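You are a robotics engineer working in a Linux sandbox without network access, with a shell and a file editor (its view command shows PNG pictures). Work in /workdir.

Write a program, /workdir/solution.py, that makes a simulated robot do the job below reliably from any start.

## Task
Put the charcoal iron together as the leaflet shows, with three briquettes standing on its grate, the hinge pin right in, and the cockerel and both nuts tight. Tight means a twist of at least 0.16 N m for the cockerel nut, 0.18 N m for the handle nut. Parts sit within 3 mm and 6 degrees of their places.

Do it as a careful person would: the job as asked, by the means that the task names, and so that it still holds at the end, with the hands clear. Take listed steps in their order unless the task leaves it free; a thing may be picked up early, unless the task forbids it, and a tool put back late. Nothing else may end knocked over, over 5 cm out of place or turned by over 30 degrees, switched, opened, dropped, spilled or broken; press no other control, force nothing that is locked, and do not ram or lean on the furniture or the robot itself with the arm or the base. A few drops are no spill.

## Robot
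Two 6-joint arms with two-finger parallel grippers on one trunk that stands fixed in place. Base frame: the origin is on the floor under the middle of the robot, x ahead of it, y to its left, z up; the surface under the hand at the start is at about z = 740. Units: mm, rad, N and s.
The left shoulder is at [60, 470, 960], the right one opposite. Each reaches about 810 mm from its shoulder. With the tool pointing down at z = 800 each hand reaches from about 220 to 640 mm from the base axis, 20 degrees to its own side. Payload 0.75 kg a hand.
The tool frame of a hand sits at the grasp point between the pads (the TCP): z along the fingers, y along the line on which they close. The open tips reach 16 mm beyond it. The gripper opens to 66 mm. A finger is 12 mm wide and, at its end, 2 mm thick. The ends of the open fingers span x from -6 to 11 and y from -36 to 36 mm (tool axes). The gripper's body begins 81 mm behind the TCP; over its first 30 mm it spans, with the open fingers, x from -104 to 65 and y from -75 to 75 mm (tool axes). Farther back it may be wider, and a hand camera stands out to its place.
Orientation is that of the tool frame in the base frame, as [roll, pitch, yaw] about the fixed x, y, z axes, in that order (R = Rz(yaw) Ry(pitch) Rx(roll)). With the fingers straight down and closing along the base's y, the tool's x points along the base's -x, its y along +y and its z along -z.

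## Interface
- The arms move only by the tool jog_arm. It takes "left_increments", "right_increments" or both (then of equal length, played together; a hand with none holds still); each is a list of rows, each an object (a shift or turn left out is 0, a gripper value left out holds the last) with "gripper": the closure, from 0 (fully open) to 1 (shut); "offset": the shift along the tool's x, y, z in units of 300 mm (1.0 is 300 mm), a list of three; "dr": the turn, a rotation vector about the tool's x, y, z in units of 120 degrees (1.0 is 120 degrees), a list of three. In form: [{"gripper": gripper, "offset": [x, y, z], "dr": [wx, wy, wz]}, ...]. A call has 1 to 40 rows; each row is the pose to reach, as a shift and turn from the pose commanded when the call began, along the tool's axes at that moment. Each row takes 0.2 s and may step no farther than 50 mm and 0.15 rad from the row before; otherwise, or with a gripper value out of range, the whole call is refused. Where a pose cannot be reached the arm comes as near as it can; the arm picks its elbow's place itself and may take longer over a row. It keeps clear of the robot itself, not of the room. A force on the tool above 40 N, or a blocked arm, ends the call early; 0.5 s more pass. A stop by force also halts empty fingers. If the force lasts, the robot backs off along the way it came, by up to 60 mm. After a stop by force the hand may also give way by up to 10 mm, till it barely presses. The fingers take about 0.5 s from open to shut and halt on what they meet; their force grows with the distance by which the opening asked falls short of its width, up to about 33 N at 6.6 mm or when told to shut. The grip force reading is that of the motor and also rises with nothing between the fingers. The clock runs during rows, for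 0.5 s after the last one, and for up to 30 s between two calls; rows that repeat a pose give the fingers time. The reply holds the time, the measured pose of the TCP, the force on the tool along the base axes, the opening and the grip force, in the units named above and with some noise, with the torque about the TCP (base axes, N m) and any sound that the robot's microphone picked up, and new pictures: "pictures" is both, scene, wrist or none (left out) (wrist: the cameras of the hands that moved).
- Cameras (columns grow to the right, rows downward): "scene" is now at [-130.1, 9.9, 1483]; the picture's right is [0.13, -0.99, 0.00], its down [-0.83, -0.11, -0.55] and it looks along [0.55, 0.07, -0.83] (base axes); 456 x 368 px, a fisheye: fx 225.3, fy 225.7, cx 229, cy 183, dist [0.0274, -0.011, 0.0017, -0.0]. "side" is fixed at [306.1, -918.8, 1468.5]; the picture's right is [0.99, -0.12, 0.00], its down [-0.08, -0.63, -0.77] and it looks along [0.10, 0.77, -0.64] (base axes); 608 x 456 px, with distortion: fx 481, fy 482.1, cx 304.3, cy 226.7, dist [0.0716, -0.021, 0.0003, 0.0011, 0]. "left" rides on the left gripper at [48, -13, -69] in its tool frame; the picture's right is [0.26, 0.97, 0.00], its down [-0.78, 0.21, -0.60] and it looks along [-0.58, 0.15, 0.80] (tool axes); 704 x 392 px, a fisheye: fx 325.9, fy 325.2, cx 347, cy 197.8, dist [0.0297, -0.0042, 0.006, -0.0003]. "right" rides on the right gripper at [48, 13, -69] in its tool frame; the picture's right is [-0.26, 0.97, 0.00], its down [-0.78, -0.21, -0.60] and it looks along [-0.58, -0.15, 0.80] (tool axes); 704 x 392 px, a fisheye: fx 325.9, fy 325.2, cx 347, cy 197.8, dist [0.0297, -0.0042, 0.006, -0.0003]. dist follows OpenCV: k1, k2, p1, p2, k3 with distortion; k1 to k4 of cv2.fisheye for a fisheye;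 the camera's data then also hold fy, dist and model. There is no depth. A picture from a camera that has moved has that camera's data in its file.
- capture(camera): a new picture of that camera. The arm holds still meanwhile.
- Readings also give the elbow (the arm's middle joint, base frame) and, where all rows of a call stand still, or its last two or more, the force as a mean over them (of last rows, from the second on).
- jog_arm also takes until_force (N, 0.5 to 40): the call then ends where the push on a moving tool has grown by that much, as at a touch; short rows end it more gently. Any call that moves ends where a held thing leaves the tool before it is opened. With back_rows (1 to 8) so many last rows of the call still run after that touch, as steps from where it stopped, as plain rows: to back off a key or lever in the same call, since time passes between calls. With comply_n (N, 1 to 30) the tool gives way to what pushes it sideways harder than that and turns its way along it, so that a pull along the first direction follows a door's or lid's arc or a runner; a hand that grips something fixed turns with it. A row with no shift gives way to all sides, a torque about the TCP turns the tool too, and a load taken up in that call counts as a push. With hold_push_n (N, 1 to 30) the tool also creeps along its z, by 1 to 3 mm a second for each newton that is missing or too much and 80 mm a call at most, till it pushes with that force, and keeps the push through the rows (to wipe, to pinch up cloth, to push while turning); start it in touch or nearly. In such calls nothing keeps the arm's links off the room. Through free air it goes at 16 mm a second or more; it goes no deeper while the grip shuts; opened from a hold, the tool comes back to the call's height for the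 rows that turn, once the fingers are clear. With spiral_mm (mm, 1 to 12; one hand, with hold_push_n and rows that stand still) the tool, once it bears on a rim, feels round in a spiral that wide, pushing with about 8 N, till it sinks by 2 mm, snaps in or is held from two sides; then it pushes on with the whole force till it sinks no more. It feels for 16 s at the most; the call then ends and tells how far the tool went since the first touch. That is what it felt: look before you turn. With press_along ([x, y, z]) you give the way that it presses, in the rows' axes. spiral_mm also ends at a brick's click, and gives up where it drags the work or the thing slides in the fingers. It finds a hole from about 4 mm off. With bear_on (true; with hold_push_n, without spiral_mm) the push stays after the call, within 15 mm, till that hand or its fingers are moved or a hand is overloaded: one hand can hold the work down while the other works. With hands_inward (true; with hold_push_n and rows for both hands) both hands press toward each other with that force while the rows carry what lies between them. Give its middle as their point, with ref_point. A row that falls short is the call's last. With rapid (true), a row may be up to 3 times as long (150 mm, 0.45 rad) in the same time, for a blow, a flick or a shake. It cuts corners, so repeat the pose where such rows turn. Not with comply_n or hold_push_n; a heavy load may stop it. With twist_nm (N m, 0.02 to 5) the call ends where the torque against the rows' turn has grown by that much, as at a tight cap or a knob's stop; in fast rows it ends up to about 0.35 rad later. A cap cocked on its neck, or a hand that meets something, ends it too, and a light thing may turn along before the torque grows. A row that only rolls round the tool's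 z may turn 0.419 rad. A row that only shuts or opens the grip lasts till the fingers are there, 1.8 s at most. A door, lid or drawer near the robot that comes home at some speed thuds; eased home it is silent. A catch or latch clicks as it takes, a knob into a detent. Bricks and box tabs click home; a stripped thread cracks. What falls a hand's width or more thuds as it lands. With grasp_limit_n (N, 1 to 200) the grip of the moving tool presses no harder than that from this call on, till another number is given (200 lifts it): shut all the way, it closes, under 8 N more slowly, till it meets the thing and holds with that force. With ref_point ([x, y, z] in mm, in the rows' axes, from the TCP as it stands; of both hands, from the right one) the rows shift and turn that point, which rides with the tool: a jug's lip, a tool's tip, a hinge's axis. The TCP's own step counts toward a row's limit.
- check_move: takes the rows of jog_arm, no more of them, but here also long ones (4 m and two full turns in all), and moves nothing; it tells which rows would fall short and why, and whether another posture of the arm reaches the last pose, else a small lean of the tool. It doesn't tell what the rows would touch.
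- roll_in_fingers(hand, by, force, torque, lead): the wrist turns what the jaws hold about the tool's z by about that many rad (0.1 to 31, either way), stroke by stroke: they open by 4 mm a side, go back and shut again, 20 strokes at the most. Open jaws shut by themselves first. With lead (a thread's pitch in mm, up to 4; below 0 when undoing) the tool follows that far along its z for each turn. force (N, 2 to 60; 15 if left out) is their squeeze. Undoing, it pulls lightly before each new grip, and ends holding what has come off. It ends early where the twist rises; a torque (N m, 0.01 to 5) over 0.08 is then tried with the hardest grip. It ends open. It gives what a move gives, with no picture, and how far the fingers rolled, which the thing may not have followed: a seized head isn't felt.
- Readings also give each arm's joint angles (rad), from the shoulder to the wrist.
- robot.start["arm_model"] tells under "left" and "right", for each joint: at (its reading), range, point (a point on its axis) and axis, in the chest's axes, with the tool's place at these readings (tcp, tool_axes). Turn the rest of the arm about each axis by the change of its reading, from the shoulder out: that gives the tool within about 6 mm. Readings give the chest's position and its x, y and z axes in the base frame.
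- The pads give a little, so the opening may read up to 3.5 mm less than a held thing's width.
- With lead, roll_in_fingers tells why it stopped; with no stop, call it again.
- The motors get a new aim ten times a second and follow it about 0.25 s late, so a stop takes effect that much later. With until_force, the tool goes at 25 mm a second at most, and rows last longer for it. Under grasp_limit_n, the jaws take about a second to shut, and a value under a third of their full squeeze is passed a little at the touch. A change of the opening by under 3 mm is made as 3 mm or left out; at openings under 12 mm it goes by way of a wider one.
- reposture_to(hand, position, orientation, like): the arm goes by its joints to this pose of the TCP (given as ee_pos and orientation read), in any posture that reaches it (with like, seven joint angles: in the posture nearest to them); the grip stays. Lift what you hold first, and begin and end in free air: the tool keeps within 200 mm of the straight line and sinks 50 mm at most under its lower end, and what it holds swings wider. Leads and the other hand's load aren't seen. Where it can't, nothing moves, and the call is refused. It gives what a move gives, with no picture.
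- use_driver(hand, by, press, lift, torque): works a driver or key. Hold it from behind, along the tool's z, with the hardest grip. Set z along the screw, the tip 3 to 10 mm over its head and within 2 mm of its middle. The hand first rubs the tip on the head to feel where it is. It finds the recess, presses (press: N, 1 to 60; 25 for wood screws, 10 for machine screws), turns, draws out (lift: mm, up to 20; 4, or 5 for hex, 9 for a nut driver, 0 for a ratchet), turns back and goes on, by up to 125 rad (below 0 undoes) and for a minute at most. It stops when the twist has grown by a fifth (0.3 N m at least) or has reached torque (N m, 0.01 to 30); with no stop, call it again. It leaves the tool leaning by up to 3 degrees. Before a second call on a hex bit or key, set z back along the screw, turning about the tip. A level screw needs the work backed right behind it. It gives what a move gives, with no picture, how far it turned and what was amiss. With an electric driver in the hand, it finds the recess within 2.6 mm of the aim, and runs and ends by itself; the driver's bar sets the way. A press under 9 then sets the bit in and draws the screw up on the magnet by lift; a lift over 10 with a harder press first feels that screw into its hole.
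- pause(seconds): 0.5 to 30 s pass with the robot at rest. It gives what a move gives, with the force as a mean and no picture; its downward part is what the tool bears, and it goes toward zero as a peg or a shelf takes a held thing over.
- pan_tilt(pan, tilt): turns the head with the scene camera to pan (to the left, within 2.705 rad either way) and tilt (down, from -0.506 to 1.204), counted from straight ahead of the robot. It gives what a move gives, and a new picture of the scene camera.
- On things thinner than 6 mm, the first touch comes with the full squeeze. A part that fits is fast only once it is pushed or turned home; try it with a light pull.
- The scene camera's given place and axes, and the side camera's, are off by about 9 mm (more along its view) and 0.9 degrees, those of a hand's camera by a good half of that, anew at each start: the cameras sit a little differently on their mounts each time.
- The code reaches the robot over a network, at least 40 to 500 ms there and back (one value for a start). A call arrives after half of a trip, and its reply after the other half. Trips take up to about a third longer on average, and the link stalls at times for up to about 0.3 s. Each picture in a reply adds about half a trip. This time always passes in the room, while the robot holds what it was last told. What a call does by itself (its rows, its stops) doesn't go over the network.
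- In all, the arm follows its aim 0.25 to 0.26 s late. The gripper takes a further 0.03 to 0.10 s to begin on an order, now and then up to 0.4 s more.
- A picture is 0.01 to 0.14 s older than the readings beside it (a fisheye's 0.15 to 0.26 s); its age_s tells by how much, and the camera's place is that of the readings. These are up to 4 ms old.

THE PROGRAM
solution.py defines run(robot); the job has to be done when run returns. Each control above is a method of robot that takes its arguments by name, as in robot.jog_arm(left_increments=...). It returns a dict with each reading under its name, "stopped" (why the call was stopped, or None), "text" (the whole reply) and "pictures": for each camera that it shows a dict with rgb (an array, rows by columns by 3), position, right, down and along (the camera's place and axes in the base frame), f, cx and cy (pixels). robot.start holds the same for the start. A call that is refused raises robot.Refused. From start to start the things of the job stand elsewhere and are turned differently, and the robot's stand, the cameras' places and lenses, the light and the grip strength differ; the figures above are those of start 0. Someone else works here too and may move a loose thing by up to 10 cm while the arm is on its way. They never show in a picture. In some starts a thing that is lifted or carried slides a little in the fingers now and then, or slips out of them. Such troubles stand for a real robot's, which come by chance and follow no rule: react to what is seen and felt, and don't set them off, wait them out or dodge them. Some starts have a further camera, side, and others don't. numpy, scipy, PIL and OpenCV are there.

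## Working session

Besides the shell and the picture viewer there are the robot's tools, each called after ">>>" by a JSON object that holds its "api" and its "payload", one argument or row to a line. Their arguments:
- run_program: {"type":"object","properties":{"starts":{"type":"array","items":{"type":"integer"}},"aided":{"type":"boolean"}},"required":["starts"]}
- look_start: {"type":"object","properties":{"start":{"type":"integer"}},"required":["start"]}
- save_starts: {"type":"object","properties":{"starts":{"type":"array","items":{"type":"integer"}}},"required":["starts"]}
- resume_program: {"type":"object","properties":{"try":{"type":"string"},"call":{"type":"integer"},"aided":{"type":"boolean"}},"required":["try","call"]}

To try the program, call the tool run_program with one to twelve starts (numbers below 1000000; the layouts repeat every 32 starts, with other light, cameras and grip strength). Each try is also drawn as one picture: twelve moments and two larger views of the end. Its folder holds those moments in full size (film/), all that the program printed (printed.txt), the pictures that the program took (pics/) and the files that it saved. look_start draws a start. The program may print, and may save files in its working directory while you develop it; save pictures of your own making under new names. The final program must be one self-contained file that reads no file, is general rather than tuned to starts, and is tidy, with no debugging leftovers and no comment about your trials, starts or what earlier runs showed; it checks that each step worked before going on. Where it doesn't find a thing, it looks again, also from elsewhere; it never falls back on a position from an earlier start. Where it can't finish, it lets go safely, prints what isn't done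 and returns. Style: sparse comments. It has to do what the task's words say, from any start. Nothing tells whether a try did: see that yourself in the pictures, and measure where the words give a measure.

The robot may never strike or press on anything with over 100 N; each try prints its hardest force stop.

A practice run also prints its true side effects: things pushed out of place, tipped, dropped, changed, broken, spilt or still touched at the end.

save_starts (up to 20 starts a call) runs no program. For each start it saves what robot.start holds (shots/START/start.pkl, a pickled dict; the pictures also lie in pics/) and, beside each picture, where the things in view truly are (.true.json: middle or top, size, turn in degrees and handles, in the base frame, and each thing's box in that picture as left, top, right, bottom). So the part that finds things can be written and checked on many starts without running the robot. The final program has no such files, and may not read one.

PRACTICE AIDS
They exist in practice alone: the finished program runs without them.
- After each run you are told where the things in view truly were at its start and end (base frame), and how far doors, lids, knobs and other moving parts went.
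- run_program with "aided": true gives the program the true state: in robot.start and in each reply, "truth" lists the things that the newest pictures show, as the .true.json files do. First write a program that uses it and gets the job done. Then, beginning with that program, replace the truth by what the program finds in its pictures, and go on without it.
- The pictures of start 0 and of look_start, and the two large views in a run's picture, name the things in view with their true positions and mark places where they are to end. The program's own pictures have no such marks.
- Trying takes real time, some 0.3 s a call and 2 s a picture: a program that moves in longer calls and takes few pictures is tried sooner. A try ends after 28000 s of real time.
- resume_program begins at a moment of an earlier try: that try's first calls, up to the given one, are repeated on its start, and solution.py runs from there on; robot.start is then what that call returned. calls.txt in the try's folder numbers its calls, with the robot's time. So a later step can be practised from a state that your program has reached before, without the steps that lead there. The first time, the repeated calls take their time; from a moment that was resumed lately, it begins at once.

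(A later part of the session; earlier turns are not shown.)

```bash
cd /workdir; cat src/f_world.py src/g_kinds.py
```

```text
# What is known of the things on the table

LIKELY = 0.42  # the least rating of a find
CELL = 3.0
GRID = np.stack(np.meshgrid(np.arange(201, 840, CELL), np.arange(-780, 780, CELL), TABLE), -1)[:, :, 0]


def cell_of(P):
    return (P[..., :2] - GRID[0, 0, :2]) / CELL


class Kind:
    """A sort of part: how it looks, how it can lie, which turns leave it the same, and how it can be held.

    Each rest is a turn and the period of its heading. After a fall it may also lie in one of the tumbles,
    the first of which is a stop on the way to setting it upright.
    """

    def __init__(self, name, shape, tone, rests, count=1, same=(), grips=(), squeeze=40, weight=0.0, tumbles=()):
        self.name, self.shape, self.tone, self.count = name, shape, tone, count
        self.squeeze, self.weight = squeeze, weight
        middle = frame(shape.centre)
        self.same = np.array([middle @ S @ inv(middle) for S in same] or [np.eye(4)])
        self.grips = [g for group in grips for g in group]
        self.rests, self.tumbles = ([(self.laid(R), period) for R, period in ways] for ways in (rests, tumbles))

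    def laid(self, R):
        coloured = self.shape.edges[self.shape.tone == self.tone, :2].reshape(-1, 3)
        T = frame(R=R[:3, :3]) @ frame(-(coloured.min(0) + coloured.max(0)) / 2)
        return shift(z=R[2, 3] - carry(T, self.shape.corners)[:, 2].min()) @ T


class Thing:
    """A part at a pose in the frame of its parent, which is an arm, another thing or, as None, the robot."""

    def __init__(self, kind, local, slot):
        self.kind, self.shape, self.local, self.slot = kind, kind.shape, local, slot
        self.parent, self.grip, self.pads, self.misses, self.fumbles = None, None, None, 0, 0

    @property
    def pose(self):
        return self.local if self.parent is None else self.parent.pose @ self.local

    @property
    def centre(self):
        return carry(self.pose, self.shape.centre)

    @property
    def root(self):
        return self.parent.root if isinstance(self.parent, Thing) else self

    def doubt(self, mm, degrees):
        """A covariance in the thing's frame, given about its centre in the robot's axes or, if held, about the pads."""
        A = adjoint(inv(self.local) @ PAD if isinstance(self.parent, Arm) else inv(self.pose) @ frame(self.centre))
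        return A @ spread(mm, degrees) @ A.T


class World:
    def __init__(self, robot):
        self.arms = Arm(robot, "left", 0), Arm(robot, "right", 12)
        self.things, self.screens, self.tints, self.fallen = [], [], {}, set()
        self.inland = np.full(GRID.shape[:2], 255, np.uint8)
        self.bounds = np.array([(0, -570, TABLE + 150), (690, 570, 2000)])
        self.P = np.zeros((24 + 6 * 24,) * 2)
        for arm in self.arms:
            self.P[arm.slot, arm.slot] = np.diag((np.array([1, 1, 1, 3, 3, 3]) * DEG) ** 2)
            self.P[arm.mount_slot, arm.mount_slot] = spread((3, 3, 5.5), 0.3)

    def all(self, kind):
        return [t for t in self.things if t.kind is kind]

    def add(self, kind, pose, mm, degrees):
        taken = {t.slot.start for t in self.things}
        first = next(i for i in range(24, len(self.P), 6) if i not in taken)
        thing = Thing(kind, pose, slice(first, first + 6))
        self.things.append(thing)
        self.put(thing, None, pose, mm, degrees)
        return thing

    def put(self, thing, parent, local, mm, degrees):
        thing.parent, thing.local = parent, local
        self.P[thing.slot] = self.P[:, thing.slot] = 0
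        self.loosen(thing, mm, degrees)

    def loosen(self, thing, mm, degrees):
        self.P[thing.slot, thing.slot] += thing.doubt(mm, degrees)

    def unsettle(self, thing, mm, degrees):
        """Allows for a thing having slid between the pads, or on the table."""
        if isinstance(thing.parent, Arm):
            self.loosen(thing, mm * np.array([1, 0.05, 1]), degrees * np.array([0.1, 1, 0.1 * (thing.kind is not COVER)]))
        else:
            self.loosen(thing.root, mm * np.array([1, 1, 0.1]), degrees * np.array([0.05, 0.05, 1]))

    def jacobian(self, item, read=None):
        J = np.zeros((6, len(self.P)))
        if isinstance(item, Arm):
            J[:, item.slot] = item.jacobian((item.read if read is None else read) + item.offsets)
        elif item is not None:
            J = adjoint(inv(item.local)) @ self.jacobian(item.parent)
            J[:, item.slot] += np.eye(6)
        return J

    def correct(self, J, error, noise):
        gain = np.linalg.solve(J @ self.P @ J.T + noise, J @ self.P).T
        x = gain @ error
        self.P = self.P - gain @ (J @ self.P)
        self.P = (self.P + self.P.T) / 2
        for arm in self.arms:
            arm.offsets, arm.mount = arm.offsets + x[arm.slot], arm.mount @ twist(x[arm.mount_slot])
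        for thing in self.things:
            thing.local = thing.local @ twist(x[thing.slot])

    def remember(self):
        return self.P.copy(), [(a, a.offsets, a.mount) for a in self.arms], [(t, t.local) for t in self.things]

    def restore(self, memory):
        self.P, self.things = memory[0].copy(), [t for t, _ in memory[2]]
        for arm, offsets, mount in memory[1]:
            arm.offsets, arm.mount = offsets, mount
        for thing, local in memory[2]:
            thing.local = local

    # Seeing

    def camera(self, view):
        return forward(view.arm.side, view.read + view.arm.offsets) @ view.arm.mount

    def open_view(self, arm):
        """Prepares the newest picture of a hand, in which its own fingers tell where the camera sits."""
        view = View(arm.reply["pictures"][arm.name], self.tints.get(arm.name))
        self.tints[arm.name] = view.tint
        view.arm, view.read, view.seen = arm, arm.read, {}
        view.fingers = finger_shape(round(max(arm.gap, 0), 1))
        if arm.held is None and arm.gap > 60:
            J = np.zeros((6, len(self.P)))
            J[:, arm.mount_slot] = -adjoint(arm.mount)
            fit = view.seek(view.fingers, inv(arm.mount), J @ self.P @ J.T + spread(0.3, 0.05), pitch=8)
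            if fit.score > 0.4 and fit.doubt < 25:
                self.correct(J, fit.error, fit.noise + spread(0.2, 0.3))
        view.whole = copy.copy(view)
        view.free = view.free * ~view.covered([(view.fingers, inv(arm.mount))], 0.9)
        return view

    def match(self, view, thing, mm=0.8, degrees=0.8, use=True):
        """Fits a thing in a picture, and learns from the fit if it is a good one."""
        back = inv(self.camera(view))
        T = back @ thing.pose
        others = [(t.shape, t.pose) for t in self.things if t is not thing] + self.screens
        others = [(s, back @ U) for s, U in others if overlap(s, back @ U, thing.shape, T)]
        lens = view
        if thing.parent is view.arm:
            lens, others = view.whole, others + [(view.fingers, inv(view.arm.mount))]
        J = adjoint(inv(view.arm.mount)) @ self.jacobian(view.arm, view.read)
        J[:, view.arm.mount_slot] += np.eye(6)
        J = self.jacobian(thing) - adjoint(inv(T)) @ J
        S = J @ self.P @ J.T
        fit = lens.seek(thing.shape, T, S + thing.doubt(mm, degrees), others)
        loose = np.sqrt(np.trace(S[:3, :3])) > 12
        enough = fit.share > 0.15 + 0.3 * loose or (fit.count > 200 and fit.score > 0.6 * loose)
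        fit.good = fit.score > 0.33 + 0.1 * loose and enough and fit.count > 25 and fit.doubt < 20
        if fit.good and use:
            def surprise():
                return fit.error @ np.linalg.solve(J @ self.P @ J.T + noise, fit.error)

            sight = thing.shape.centre - inv(T)[:3, 3]
            noise = fit.noise + thing.doubt(0.15 + 0.0005 * norm(sight), 0.1 + 6 / thing.shape.radius)
            noise[:3, :3] += np.outer(sight, sight) * (0.001 + 0.14 / thing.shape.radius) ** 2
            noise += (thing.parent is view.arm) * thing.doubt((0.2, 0.4, 0.2), (0.6, 0.2, 0.6))
            noise *= max(0.6 / fit.score, 1) ** 2
            if surprise() > 25 and (thing.root is thing or thing.kind is COVER):
                self.unsettle(thing, 2 * mm, 2 * degrees)
            self.correct(J, fit.error, noise * max(surprise() / 15, 1) ** 2)
            view.seen[thing] = fit
        return fit

    def ground(self, kind, xy):
        """The height of what a thing at xy lies on, and whether it surely lies flat there."""
        for board in self.all(BOARD) if kind.shape.radius < 80 else ():
            beyond = (abs(carry(inv(board.pose), np.r_[xy, TABLE])[:2]) - [80, 125]).max()
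            if beyond < kind.shape.radius:
                return TABLE + 8 * (beyond < 0), False
        return TABLE, kind not in (PIN, SHIELD, COCKEREL)

    def mask_known(self, views):
        for view in views:
            back = inv(self.camera(view))
            known = [(t.shape, back @ t.pose) for t in self.things if t.kind is not BOARD]
            view.unexplained = view.free * ~view.covered(known + [(PLATFORM, back)], 3)

    def plan_of(self, views, tone, height, absent=False):
        """A map of the table: how well the pictures agree on a colour, or its absence, that no known thing explains."""
        like, weight = np.zeros(GRID.shape[:2]), np.full(GRID.shape[:2], 0.02)
        for view in views:
            Q = carry(inv(self.camera(view)), GRID + height * Z)
            uv = view.project(Q)
            w = view.shows(uv) * pick(view.unexplained, uv) * (300 / norm(Q, axis=2)) ** 3
            like += w * abs(absent - pick(view.like[tone], uv))
            weight += w
        return np.uint8(255 * like / weight)

    def map_room(self, views):
        """Finds the table's top and the leaflet that stands on it."""
        self.mask_known(views)
        bare, middle, options = self.plan_of(views, BARE, 0), shift(450), []
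        for yaw in np.arange(-8, 8.1, 0.5):
            T = middle @ turn(Z, yaw) @ inv(middle)
            turned = np.pad(pick(bare, cell_of(carry(T, GRID))), ((1, 1), (0, 0)))
            along, across = np.gradient(turned[130:390, :60].mean(0)), np.gradient(turned[:, 40:170].mean(1))[1:-1]
            across *= abs(GRID[:, 0, 1]) > 480
            edges = GRID[0, along.argmax(), 0], GRID[across[:260].argmax(), 0, 1], GRID[260 + across[260:].argmin(), 0, 1]
            options.append((2 * along.max() + np.ptp(across), edges, T))
        _, (front, right, left), T = max(options, key=lambda option: option[0])
        x, y, _ = carry(inv(T), GRID).transpose(2, 0, 1)
        self.inland = np.uint8(np.clip(np.min([x - front, y - right, left - y], 0), 0, 255))
        self.bounds = np.array([(0, right - 20, TABLE), (900, left + 20, 2000)])
        if left > shoulder(-1)[1] + 160:
            self.arms[0].low = LOW
        paper = self.plan_of(views, BARE, 2, absent=True)
        x, y, yaw = mesh(np.arange(500, 820, 5), np.arange(-350, 351, 10), np.arange(-40, 41, 2))
        feet = shift(x, y, TABLE) @ turn(Z, yaw)
        along = np.outer(np.linspace(-195, 195, 14), Y)
        ends = np.outer([-222, 222] * 2, Y) + np.outer([10, 10, 25, 25], X)
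        beside, front, *behind = (pick(paper, cell_of(carry(feet, P))) for P in (ends, *(along + d * X for d in (-6, 6, 25, 50))))
        score = np.maximum(behind[0] - front, 0).mean(1) + 0.5 * np.mean(behind, 2).min(0) - 0.3 * beside.mean(1)
        if score.max() > 0.5:
            self.add(LEAFLET, feet[score.argmax()], 0, 0)

    def clues(self, views, tone, size):
        """Places on the table, likeliest first, where something of this colour is not yet accounted for."""
        height = 25 if tone == IRON else 13
        like = np.float32(self.plan_of(views, tone, height)) / 255
        like = np.where(self.inland > 9, like, cv2.blur(like * (self.inland > 9), (5, 5)))
        like = cv2.GaussianBlur(like, (0, 0), size / 4 / CELL) - cv2.GaussianBlur(like, (0, 0), size / CELL)
        if tone == STEEL:
            like += np.max([self.plan_of(views, BORE, z + board) for z in (SHORT, LONG) for board in (0, 8)], 0) / 255 \
                * (self.inland > 3)
        peaks = np.argwhere((like >= cv2.dilate(like, np.ones((int(size / CELL) | 1,) * 2))) & (like > 0.12))
        return [GRID[i] + height * Z for i in sorted(map(tuple, peaks), key=lambda i: -like[i])]

    def lying(self, kind, point):
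        """For each way in which a thing may lie at a point, its poses at all headings."""
        floor, step = shift(*point[:2], self.ground(kind, point[:2])[0]), 10 if kind.shape.radius > 50 else 15
        return [floor @ turn(Z, np.arange(0, period, step)) @ rest
                for rest, period in kind.rests + kind.tumbles * (kind in self.fallen)]

    def guesses(self, options, point, views):
        """For kinds and their poses near a point, those that suit the pictures with the best look at it, best first."""
        def clearness(view):
            Q = carry(inv(self.camera(view)), point + np.c_[circle(0.7 * size, 12), np.zeros(12)])
            return view.shows(view.project(Q)).mean() ** 2 / norm(Q[0]) ** 2

        size = max(kind.shape.radius for kind, _ in options)
        found = []
        for view in sorted(views, key=clearness, reverse=True)[:2]:
            camera = self.camera(view)
            back = inv(camera)
            unsure = np.sqrt(np.trace(self.P[view.arm.slot, view.arm.slot]))
            for kind, poses in options:
                reach = view.f[0] * ((0.5 * kind.shape.radius + 6) / norm(point - camera[:3, 3]) + min(unsure, 0.06))
                best = [(*hit, T) for T in poses for hit in view.scan(kind.shape, back @ T, reach, keep=1)]
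                for score, U, T in sorted(best, key=lambda b: -b[0])[:3]:
                    centre = carry(T, kind.shape.centre)
                    ray = camera[:3, :3] @ carry(U, kind.shape.centre)
                    moved = camera[:3, 3] + ray * (centre[2] - camera[2, 3]) / ray[2] - centre
                    found.append((score, kind, frame(moved) @ T, view))
        return [guess for score, *guess in sorted(found, key=lambda f: -f[0]) if score > 0.3]

    def try_guess(self, kind, pose, first, views):
        """Adds a thing on trial and rates how well all the pictures bear it out."""
        height, flat = self.ground(kind, carry(pose, kind.shape.centre)[:2])
        flat &= np.isclose(carry(pose, kind.shape.corners)[:, 2].min(), height)
        thing = self.add(kind, pose, (1, 1, 0.3 if flat else 3), (0.2, 0.2, 7) if flat else (6, 6, 8))
        camera = self.jacobian(first.arm, first.read)
        self.loosen(thing, (4 + np.sqrt(np.trace((camera @ self.P @ camera.T)[:3, :3]))) * np.array([1, 1, 0]), 0)
        fits = [self.match(first, thing)]
        thing.rating = 0.0
        if fits[0].good:
            rest = sorted(views, key=lambda v: (v.arm is not first.arm, norm(self.camera(v)[:3, 3] - thing.centre)))
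            rest.remove(first)
            fits += [self.match(v, thing) for v in rest]
            weights, scores = np.transpose([(f.count * f.share, f.score) for f in fits])
            if kind.tumbles and kind in self.fallen:
                scores += [0.5 * v.hollowness(kind.shape, f.T) for v, f in zip([first, *rest], fits)]
            thing.rating = weights @ scores / (weights.sum() + 0.35 * kind.shape.radius)
            thing.rating *= all(t.shape.depth(carry(inv(t.pose), [thing.centre]))[0] > 0 for t in self.things if t is not thing)
        return thing

    def best_of(self, guesses, views):
        before, trials = self.remember(), [(0.0, None)]
        for guess in guesses:
            trials.append((self.try_guess(*guess, views).rating, guess))
            self.restore(before)
        return max(trials, key=lambda trial: trial[0])

    def discover(self, kinds, views, patience=1):
        """Looks in the pictures for those of these kinds that are still missing, and takes the plainest first."""
        def missing():
            return [kind for kind in kinds if len(self.all(kind)) < kind.count]

        def taken(point):
            return any(t.shape.depth(carry(inv(t.pose), [point - 12 * Z]))[0] < 6 for t in self.things if t.kind.tone == tone)

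        if not missing():
            return
        self.mask_known(views)
        tone, size = kinds[0].tone, min(np.ptp(kind.shape.corners, axis=0)[:2].min() for kind in missing())
        points = self.clues(views, tone, size)[:patience * (4 + 3 * len(kinds))]
        for needed in (0.6, LIKELY):
            likely = []
            for point in points:
                if missing() and not taken(point):
                    options = [(kind, np.concatenate(self.lying(kind, point))) for kind in missing()]
                    rating, guess = self.best_of(self.guesses(options, point, views)[:6], views)
                    if DEBUG and guess: print('   ', point, guess[0].name, round(rating, 2))
                    if rating > needed:
                        self.try_guess(*guess, views)
                    elif rating > LIKELY:
                        likely.append((rating, point))
            points = [point for _, point in sorted(likely, key=lambda trial: -trial[0])]


def overlap(a, A, b, B):
    """Whether shape a at A can hide some of shape b at B from the origin."""
    p, q = carry(A, a.centre), carry(B, b.centre)
    wide = np.arcsin(min(a.radius / norm(p), 1)) + np.arcsin(min(b.radius / norm(q), 1))
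    return norm(p) - a.radius < norm(q) + b.radius and (angle(p, q) * DEG < wide or norm(p) < a.radius)


# How the parts lie and how they are held

class Grip:
    """The tool's pose T in a part's frame. Only a final grip suits the assembly; the others serve to move the part.

    A grip that skims goes on down from T till the fingertips touch what the part lies on.
    """

    def __init__(self, T, width, final=True, cost=0.0, pads=PAD, skims=False):
        self.T, self.width, self.final, self.cost, self.pads, self.skims = T, width, final, cost, pads, skims
        self.opening, self.release = min(round(width) + 10, OPEN), round(width) + 5


def pinch(point, width, pitches, depths=(10,), across=0, roll=0, final=None, flips=(0, 180), axial=False, cost=0.0):
    """Grips that close along a part's y axis, turned by across or roll, and are pitched about that line.

    The point lies so deep in the fingers, whose tips are at 16. The pitches in final suit the assembly.
    """
    pads = [shift(0 if axial else 3.4, 0, depth) for depth in depths]
    return [Grip(frame(point) @ turn(X, roll) @ turn(Z, across) @ turn(Y, pitch) @ DOWN @ turn(Z, flip) @ inv(P), width,
                 final is None or pitch in final, cost + 0.15 * (P[2, 3] - depths[0]), P, P[2, 3] > 16)
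            for pitch in pitches for flip in flips for P in pads]


def spins(step, over=False):
    return [turn(X, flip) @ turn(Z, yaw) for flip in (0, 180)[:1 + over] for yaw in range(0, 360, step)]


def wall_grips():
    leans = range(-45, 46, 15)
    grips = [pinch((WALL / 2, 0, RIM - 9), WALL, leans, (7,), 90)]
    for s in BOTH:
        grips.append(pinch((-12, s * 38, 87), 7.5, leans, (7,), cost=0.2))
        for x in (31.5, 73.5, 115.5, 149):
            slope = heading(np.array([2, half_width(x + 1) - half_width(x - 1)]))
            grips.append(pinch((x, s * (half_width(x) - WALL / 2), RIM - 9), WALL, leans, (7,), s * slope))
    return grips


def sleeve_kind(name, length):
    return Kind(name, sleeve_shape(length), STEEL, [(UPRIGHT, 1), (turn(X, 90), 180)], 2, spins(15, True),
                [pinch((0, 0, length - 9), 16.2, (0, 15, 30, 45), final=(0, 15)),
                 pinch((0, 0, length - 9), 16.2, (45, 60, 90), (13,), final=())])


UPRIGHT = np.eye(4)
LEANS = (0, -15, 15, -30, 30, -42, 42)
BODY = Kind("body", body_shape(), IRON, [(UPRIGHT, 360)], grips=wall_grips())
COVER = Kind("lid", lid_shape(), IRON, [(UPRIGHT, 360)], grips=[pinch((72.5, 0, 12), 17.8, [0], [12], flips=[180])], weight=0.6)
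LUMP = Grip(shift(z=RIM) @ COVER.grips[0].T, COVER.grips[0].width, pads=COVER.grips[0].pads)
GRATE = Kind("grate", grate_shape(), IRON, [(UPRIGHT, 360)], grips=[
    pinch((77.5, 0, 46), 51.9, LEANS, (6,), 90), pinch((101.7, 0, 46), 25.2, LEANS, (6,), final=(), cost=1.5)], weight=0.35)
BRIQUETTE = Kind("briquette", briquette_shape(), IRON, [(UPRIGHT, 60), (turn(X, 90), 180)], 3, spins(60, True), [
    pinch((0, 0, 36), 32.9, (0, 15, 30, 45), (8,)), pinch((0, 0, 30), 38, (45, 90), (7,), 90, final=(), cost=1)], 15)
SHUTTER = Kind("shutter", shutter_shape(), BRASS, [(UPRIGHT, 360)], grips=[
    pinch((40, 0, 8.7), 17.6, (25, 35, 45), (12.8,)), pinch((40, 0, 8.7), 17.6, (0, -20, -40), (12.8,), final=()),
    pinch((40, 0, 9.3), 11.3, (0, -25, 25, -45, 45), (12.8,), 90, final=(), cost=0.5),
    pinch((40, 0, 9.3), 20.4, (-46, -38, 38, 46), (12.8,), 45, final=(), cost=2),
    pinch((40, 0, 9.3), 20.4, (-46, -38, 38, 46), (12.8,), -45, final=(), cost=2),
    pinch((23, 0, 1.3), 41.6, (0,), (15.2,), final=(), cost=2)])
PIN = Kind("hinge pin", pin_shape(), BRASS, [(turn(Y, 90), 360)], 1, spins(15), [
    pinch((0, 0, 4.5), 16, [90], (11.7, 13), flips=[180]), pinch((0, 0, 7), 16, (105, 120), (11.7, 13), flips=[180]),
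    pinch((0, 0, 7.5), 16, (60, 90, 120), (11.7, 13), final=())])
COCKEREL = Kind("cockerel", cockerel_shape(), BRASS, [(UPRIGHT, 360), (turn(X, 100), 360), (turn(X, -100), 360)], grips=[
    pinch((0, 0, 33), 7, (0,), (12,), axial=True), pinch((0, 0, 30), 7, (-25, 25), final=()),
    pinch((1.3, 0, 33), 35.5, (-130, -100, -75, -60, -52, 52, 60, 75, 100, 130), (12, 14), 90, final=()),
    pinch((0, 0, 4), 25, (-125, -100, -75, 75, 100, 125), (11,), 90, final=(), cost=2)])
SHORT_SLEEVE, LONG_SLEEVE = sleeve_kind("short sleeve", SHORT), sleeve_kind("long sleeve", LONG)
SHIELD = Kind("shield", shield_shape(), BRASS, [(shift(z=18), 180), (UPRIGHT, 180)], 1, spins(180, True), [
    pinch((0, 0, 1), 54, (0, 15, 30, 40), (11,)),
    *(pinch((x, 0, 1), 54, (0, -15, 15, -28, 28, -40, 40), (12,), cost=-x / 16) for x in (-12, -24, -35, -46)),
    *(pinch((x, 0, 1), 54, (0, -15, 15), (19,), cost=4 - x / 16) for x in (0, -20))])
HANDLE = Kind("handle", handle_shape(), RED, [(UPRIGHT, 180)], 1, spins(180, True), [
    pinch((0, 0, 11.5), 23.2, (0, 15, 30, 42), (8, 10), final=(0, 15, 30)),
    pinch((-58, 0, 11.5), 23, (0, 25, -25, -40, -50), (8,), final=(), cost=1),
    pinch((-58, 0, 11.5), 23, (-40, -50), (8,), roll=90, final=(), cost=1),
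    *(pinch((x, 0, 11.5), 23, (36, 44, 52), (8,), roll=90, final=(), cost=1) for x in (-18, 0, 18))],
    tumbles=[(turn(Y, 90), 180), (turn(X, 90), 180)])
NUT = Kind("nut", nut_shape(), BRASS, [(UPRIGHT, 1)], 2, spins(15), [
    pinch((0, 0, 10), 25.9, (0,), (8.5,), flips=(0,), axial=True), pinch((0, 0, 10), 25.9, (15, 30, 42), final=()),
    pinch((0, 0, 8), 25.9, (132, 139), (13,), final=())],
    tumbles=[(turn(X, 90), 360), (turn(X, 48), 360), (turn(X, 180), 1)])
BOARD = Kind("board", board_shape(), WOOD, [(UPRIGHT, 360)])
STAND = Kind("stand", stand_shape(), WOOD, [(UPRIGHT, 180)])
LEAFLET = Kind("leaflet", leaflet_shape(), BARE, [])
FAMILIES = [[BODY, COVER, GRATE], [BOARD], [SHIELD], [BRIQUETTE], [HANDLE], [PIN, COCKEREL, SHUTTER, NUT],
            [SHORT_SLEEVE, LONG_SLEEVE]]
FIXED = (BOARD, STAND, LEAFLET)
DEBUG = False


class Step:
    """A step of the leaflet.

    The part begins to mate at entry mm from its seat along way_out, with its point tip, and is let go at drop mm.
    Each row of swerve is such a distance, a shift along the iron and a tilt about the tip. After each stride the hand
    checks that the part has followed.
    """

    def __init__(self, kind, seat, entry, way_out=Z, drop=0.0, tip=(0, 0, 0), swerve=((0, 0, 0),), stride=10):
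        self.kind, self.seat, self.entry, self.way_out, self.drop, self.tip = kind, seat, entry, way_out, drop, frame(tip)
        self.swerve, self.stride = np.transpose(swerve), stride
        self.way = np.array([self.pose(out) for out in np.linspace(drop, entry + 25, int(entry / 20) + 3)])

    @property
    def number(self):
        return STEPS.index(self)

    def pose(self, out):
        ahead, tilt = (np.interp(out, self.swerve[0], row) for row in self.swerve[1:])
        return frame(out * self.way_out + ahead * X) @ self.seat @ self.tip @ turn(Y, tilt) @ inv(self.tip)


def on_studs(kind, height, xs=STUDS, drop=0.0):
    return [Step(kind, shift(x, 0, RIM + height), STUD_TOP - height, drop=drop, stride=18 if len(xs) == 1 else 30) for x in xs]


STEPS = [Step(SHUTTER, shift(-0.4, 0, 16.5) @ turn(Y, -90), 30,
              swerve=[(5, 0, 0), (15, 1, 0), (25, 2.2, -3), (33, 2.2, -3), (42, -3, -3), (55, -9, -3)]),
         Step(GRATE, shift(5, 0, FLOOR), RIM - FLOOR - 5.9, tip=(80, 0, 6)),
         *(Step(BRIQUETTE, shift(5 + x, 0, FLOOR + 9.5) @ turn(Z, 30), 48, stride=20) for x in BAYS[::-1]),
         Step(COVER, shift(0.4, 0, RIM), 20.5, tip=(72, 0, 0), stride=3,
              swerve=[(1, 0, 0), (7, -1, -2.5), (12, -1.2, -2.5), (15.5, 2.5, -2.5)]),
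         Step(PIN, shift(HINGE_X, -LUG - 16, HINGE_Z) @ turn(X, -90), 88, -Y, tip=(0, 0, 100)),
         Step(COCKEREL, shift(FRONT_STUD, 0, RIM + LID), FRONT_TOP - RIM - LID),
         *on_studs(SHORT_SLEEVE, LID, drop=6), *on_studs(SHIELD, LID + SHORT, [np.mean(STUDS)], 10),
         *on_studs(LONG_SLEEVE, LID + SHORT + 2), *on_studs(HANDLE, LID + SHORT + 2 + LONG, [np.mean(STUDS)]),
         *on_studs(NUT, LID + SHORT + 2 + LONG + 23)]
COVER_STEP, SHIELD_STEP = map([step.kind for step in STEPS].index, (COVER, SHIELD))
ELBOW_ROOM = np.array([(-50, -170, 0), (30, -170, 0), (240, -50, 0), (240, 50, 0), (120, 80, 0), (-50, 70, 0)])
WIDE_BERTH = np.c_[mirrored([-130, 130, 330], [160, 170, 110]), np.zeros(6)]
# Degrees a stroke, how high over the seat the nut is gripped, and the hand's lift and opening to turn back
STROKES = {COCKEREL: (180, 1.5, 38, 21), NUT: (296, 3, 5, 34)}
WIND = 148  # the wrist's roll at the end of a stroke
TWIST = 0.24  # N m
```

```bash
cd /workdir; cat src/h_shop.py
```

```text
# Moving the hands among the things, and looking at them

MARGIN = 3  # kept free round the gripper's body, where that can be done


def separation(a, A, pitch, b, B):
    """The gap between shape a at each of the poses A and shape b at B."""
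    T = inv(B) @ A
    gap = b.distance(carry(T, a.centre[None])) - a.radius
    near = gap < 25
    if near.any():
        gap[near] = np.minimum(b.distance(carry(T[near], a.skin(pitch))), a.distance(carry(inv(T[near]), b.corners)))
    return gap


class Shop(World):
    def __init__(self, robot):
        super().__init__(robot)
        self.parked, self.last_view, self.lost, self.margin = set(), None, [], MARGIN

    def gaps(self, arm, tools, opening, load=None, skip=(), leeway=0):
        """The room that a hand, its load and its forearm have at each pose, by obstacle; None is the table and the walls."""
        parts = [(finger_shape(round(opening)), tools, 5, 0), (palm_shape(arm.side), tools, 14, self.margin)]
        if load:
            parts.append((load.shape, tools @ load.local, 7, 0))
        obstacles = {t: (t.shape, t.pose) for t in self.things if t is not load and t not in skip}
        obstacles.update({shape: (shape, T) for shape, T in [(PLATFORM, np.eye(4)), *self.screens]})
        gaps = {key: np.min([separation(a, A, pitch, *obstacle) - margin for a, A, pitch, margin in parts], 0)
                for key, obstacle in obstacles.items()}
        limb = forearm(arm.side, tools)
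        for thing in self.things:
            if thing in gaps and thing.centre[2] + thing.shape.radius > limb[..., 2].min() - 60:
                gaps[thing] = np.minimum(gaps[thing], thing.shape.distance(carry(inv(thing.pose), limb), 60) - 35)
        corners = np.concatenate([carry(A, a.corners) for a, A, *_ in parts], 1)
        gaps[None] = (np.minimum(corners - self.bounds[0], self.bounds[1] - corners) + leeway * Y).min((1, 2))
        return gaps

    def room(self, *hand, **options):
        return np.min(list(self.gaps(*hand, **options).values()), 0)

    def route(self, arm, end, opening):
        """The joints along a free way up, across and down."""
        def room(path):
            return self.room(arm, forward(arm.side, path), opening, arm.held, leeway=20).min()

        start, step = arm.goal, 32 if arm.held else 42
        ends = forward(arm.side, [start, end])
        first, last = np.minimum([room([start]), room([end])], 4) - 1
        best = -12, None
        for detour in ([], [PARKED]):
            for level in (0, 820, 860, 900, 950, 1000, 1060):
                lifts = np.maximum(level - ends[:, 2, 3], 0)
                raised = drawn_in(arm.side, shift(z=lifts) @ ends, arm.weight)
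                raised = arm.solve(np.where(lifts[:, None, None] > 0, raised, ends))[0]
                a, b = (np.clip(q, arm.low + arm.offsets, HIGH + arm.offsets) if abs(q - p).max() < 1.5 else p
                        for q, p in zip(raised, (start, end)))
                corners = [a, *detour, b]
                up, down = arm.between(start, a, step, True), arm.between(b, end, step, True)
                across = np.concatenate([[a], *(arm.between(*leg, step) for leg in zip(corners, corners[1:]))])
                spare = min(room(up) - first, room(down) - last, room(across) - 15)
                best = max(best, (spare, [*up, *across[1:], *down]), key=lambda option: option[0])
                if spare >= 0:
                    return best[1]
            if best[0] > -5:
                break
        if best[1] is None:
            raise Trouble("no free way for the hand")
        return best[1]

    def go(self, arm, T, opening=None, **options):
        arm.regain_step()
        arm.unlearn()
        arm.play(self.route(arm, arm.solve(T)[0], arm.gap if arm.held else max(arm.opening, opening or 0)), opening, **options)
        self.require_free(arm)

    def other(self, arm):
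        return self.arms[arm.side < 0]

    def require_free(self, arm):
        if arm.halted:
            raise Trouble(f"the {arm.name} arm was halted: {arm.reply['stopped'] or 'out of reach'}")

    def park(self, arm):
        if arm not in self.parked:
            self.go(arm, forward(arm.side, PARKED))
            self.parked.add(arm)

    def come_in(self):
        """Brings in the hands that start far out. An upper arm that leans back first turns away from the wall's shelf."""
        for arm in self.arms[::-1]:
            arm.regain_step()
            leaning = arm.read[1] < min(arm.low[1] - 0.1, 0)
            corners = [arm.goal, *([np.r_[1.05, q[1:]] for q in (arm.goal, PARKED)] if leaning else [PARKED])]
            if leaning or arm.side > 0 or arm.pose[1, 3] > 440:
                arm.play(np.concatenate([arm.between(*leg, 38) for leg in zip(corners, corners[1:])]))
        self.parked.add(self.arms[1])

    def travel(self, arm, T, opening=None):
        """Takes a hand to a pose for a look, with the other one out of the way."""
        self.park(self.other(arm))
        self.parked.discard(arm)
        self.go(arm, T, opening, rest=3, pictures="wrist")

    def snap(self, arm):
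        if arm.name not in arm.reply["pictures"]:
            arm.play([arm.goal], rest=2, pictures="wrist")
        moved = abs(arm.read - arm.read_at_picture).sum()
        self.P[arm.slot, arm.slot] += np.eye(6) * (0.08 * DEG) ** 2 * (moved + 0.03)
        self.last_view = self.open_view(arm)
        arm.read_at_picture, arm.reply = arm.read, dict(arm.reply, pictures={})
        return self.last_view

    def look(self, arm, *wanted, only=False):
        """Updates all that shows in a new picture, and tells whether the wanted things are seen in it."""
        view = self.snap(arm)
        eye = self.camera(view)[:3, 3]
        for thing in sorted(self.things, key=lambda t: norm(t.centre - eye) / t.shape.radius):
            if not only and thing.kind is not LEAFLET and thing not in wanted and thing is not arm.held:
                fit = self.match(view, thing)
                plain = fit.share > 0.7 and fit.count > 70 and thing.parent is None
                thing.misses = 0 if fit.good else thing.misses + plain
        seen = [self.spot(view, thing) for thing in wanted if thing is not arm.held]
        if arm.held:
            seen.append(self.spot(view, arm.held) or arm.held not in wanted)
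        for thing in [t for t in self.things if t.misses > 1 and t.kind not in FIXED]:
            self.lose(thing)
        TRACE(self, 'look', view, wanted, seen)
        return all(seen)

    def spot(self, view, thing):
        """Fits a thing that matters now, also if it has shifted somewhat."""
        held = isinstance(thing.parent, Arm)
        self.unsettle(thing, 0.2, 0.4 if held else 0.2)
        before = self.remember()
        near = self.match(view, thing)
        if near.good and near.score > 0.6 and near.doubt < 8:
            return True
        after, seen = self.remember(), near.good and near.score > 0.38
        needed = max(0 if held else 0.42, near.score * (near.doubt < 20) + 0.08)
        middle, axis = (thing.grip.pads, Y) if held else (frame(thing.root.centre), Z)
        leaps = (-24, 24, -48, 48) if held else (0, -18, 18) if thing.kind in (BODY, COVER) else ()
        for i, leap in enumerate((0, *leaps)):
            self.restore(before)
            thing.root.local = middle @ turn(axis, leap) @ inv(middle) @ thing.root.local
            self.unsettle(thing, 5 if held else 18 if i else 7, 11)
            far = self.match(view, thing)
            TRACE(self, 'leap', thing, leap, far)
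            if far.good and far.score > max(needed, 0.58 * (i > 0)):
                after, seen, needed = self.remember(), True, far.score
            if seen and not i:
                break
        self.restore(after)
        return seen

    def lose(self, thing):
        TRACE(self, 'lost', thing)
        if isinstance(thing.parent, Arm):
            thing.parent.held = None
        if thing.parent:
            self.fallen.add(thing.kind)
        self.lost.append((thing.kind, thing.pose))
        self.things.remove(thing)
        thing.parent, thing.local = None, shift(z=-1e4)

    def visible(self, view, T, thing):
        """How many pixels of a thing's outline a picture like this one would show from the tool pose T."""
        arm = view.arm
        back = inv(T @ arm.mount)
        others = [(t.shape, T @ t.local if t is arm.held else t.pose) for t in self.things if t is not thing] + self.screens
        others = [(s, back @ U) for s, U in others if overlap(s, back @ U, thing.shape, back @ thing.pose)]
        return 8 * view.edges_of(thing.shape, back @ thing.pose, others, 8).rim.sum()

    def outlooks(self, arm, point, distance, earlier=(), slant=0):
        """Free tool poses, best first, from which the camera sees a point at a slant, unlike the earlier pictures."""
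        yaw, lean, toward, farther = mesh(np.arange(-180, 180, 20), [10, 24, 38], np.arange(0, 360, 45), [1, 1.3, 1.7])
        R = attitude(yaw, lean, toward)
        camera = R @ arm.mount
        sight = camera[:, :3, :3] @ unit(np.array([0, -0.08, 1]))
        T = frame(point - (distance * farther)[:, None] * sight - camera[:, :3, 3], R[:, :3, :3])
        q, slack = arm.solve(T)
        cost = 4 * (1 - np.cos((angle(sight, -Z) - slant) * DEG)) + 1.5 * farther
        cost += 0.25 * norm(q - arm.joints, axis=1) + 0.01 / np.maximum(slack, 0.01)
        for view in earlier:
            cost += 0.6 * np.exp(-norm(q - view.read, axis=1) ** 2 / 0.5) * (view.arm is arm)
            cost += np.exp(-norm((T @ arm.mount - self.camera(view))[:, :3, 3], axis=1) / 60)
        order = [i for i in np.argsort(cost) if slack[i] > 0.1]
        for i in range(0, len(order), 40):
            batch = T[order[i:i + 40]]
            yield from batch[self.room(arm, batch, OPEN, arm.held) > 20]

    def glance(self, point, distance, views, arm=None, slant=0):
        """Adds a picture of a place to the views. While a tall thing is missing, the hands keep above its height."""
        arm = arm or self.arms[int(point[1] < 0)]
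        self.screens = [(CANOPY, np.eye(4))] if self.things and {BODY, COVER} & set(self.missing()) else []
        T = next(self.outlooks(arm, np.r_[point[:2], TABLE], distance, views, slant), None)
        if T is not None:
            self.travel(arm, T, None if arm.held else OPEN)
            views.append(self.snap(arm))
        self.screens = []

    def examine(self, thing):
        """Takes a close look at a thing and what is around it."""
        arm = self.arms[int(thing.centre[1] < 0)]
        self.travel(arm, next(self.outlooks(arm, thing.centre, 180), arm.pose), OPEN)
        if not self.look(arm, thing):
            self.lose(thing)

    def missing(self):
        return [kind for family in FAMILIES for kind in family if len(self.all(kind)) < kind.count]

    def survey(self, distance, aside=0):
        """Pictures of the whole table."""
        views = []
        for arm in self.arms:
            for x, y in ((340, 470), (600, 480), (620, 260), (360, 250), (340, 30), (540, -10), (470, 140)):
                self.glance(np.array([x + aside, -arm.side * (y + aside)]), distance, views, arm)
        return views

    def identify(self, views, patience=1):
        for family in FAMILIES:
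            self.discover(family, views, patience)
            for shield in self.all(SHIELD):
                if shield.parent is None and shield.centre[2] > TABLE + 13 and not self.all(STAND):
                    self.add(STAND, shift(*shield.centre[:2], TABLE) @ turn(Z, heading(shield.pose[:, 0])), (2, 2, 0.3), (0.2, 0.2, 2))
        TRACE(self, 'identify', views)

    def first_survey(self):
        self.come_in()
        views = self.survey(340)
        for family in FAMILIES[:2]:
            self.discover(family, views)
        self.map_room(views)
        self.identify(views)
        self.identify(views, 2)
        if self.missing():
            self.identify(views + self.survey(250, 40), 2)

    def landings(self, kind, pose):
        """Poses in which a thing may have stayed on top of others, or leaning on them, after a fall from about a pose."""
        middle, found = frame(carry(pose, kind.shape.centre)), []
        for tilt, yaw in product([np.eye(4), *turn(X, [-15, 15]), *turn(Y, [-15, 15])], turn(Z, [-12, 0, 12])):
            T = shift(z=np.arange(30, TABLE - middle[2, 3], -2)) @ middle @ tilt @ yaw @ inv(middle) @ pose
            T = T[carry(T, kind.shape.corners)[..., 2].min(1) > TABLE - 2]
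            touches = np.any([separation(kind.shape, T, 7, t.shape, t.pose) < 0 for t in self.things], 0)
            found += list(T[touches][:7:6])
        return found

    def find_among(self, kind, poses, point, views):
        """Adds a thing if the pictures bear out one of these groups of poses."""
        rating, guess = self.best_of(self.guesses([(kind, group) for group in poses], point, views), views)
        TRACE(self, 'among', kind.name, rating * 100, guess and guess[1][2, :3])
        return self.try_guess(*guess, views) if rating > LIKELY else None

    def scrutinize(self, thing):
        """Decides from near by how a thing has come to lie."""
        kind, point, views = thing.kind, thing.centre, []
        for _ in range(2):
            self.glance(point, 125 + kind.shape.radius, views, slant=35)
        self.things.remove(thing)
        if not self.find_among(kind, [*self.lying(kind, point), self.landings(kind, thing.pose)], point, views):
            self.things.append(thing)

    def recover_lost(self):
        """Looks for the things that were not where they had been, first around there."""
        known = list(self.things)
        for kind, pose in self.lost:
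            point, views = carry(pose, kind.shape.centre), [self.last_view]
            for distance, dx, dy in ((280, 0, 0), (330, 0, 0), (250, 70, 70), (250, -70, -70), (250, 70, -70), (250, -70, 70)):
                if self.missing():
                    self.glance(point[:2] + [dx, dy], distance, views)
                    for thing in self.things:
                        if thing.kind is not LEAFLET:
                            self.match(views[-1], thing)
                    self.identify(views[-3:])
                if len(views) > 3 and kind in self.fallen and kind in self.missing():
                    self.find_among(kind, [self.landings(kind, pose)], point, views[1:])
        self.lost = []
        for thing in [t for t in self.things if t.kind in self.fallen and t not in known]:
            self.scrutinize(thing)

    def need(self, kind):
        """A loose thing of this kind."""
        for attempt in range(3):
            self.recover_lost()
            loose = [t for t in self.all(kind) if not isinstance(t.parent, Thing)]
            if loose:
                return min(loose, key=lambda t: (t.parent is None, norm(t.centre - [350, 0, TABLE])))
            if attempt < 2:
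                self.fallen.add(kind)
                self.identify(self.survey(300 - 70 * attempt, 60 * attempt - 30), 3)
        raise Missing(f"the {kind.name} was not found")
```

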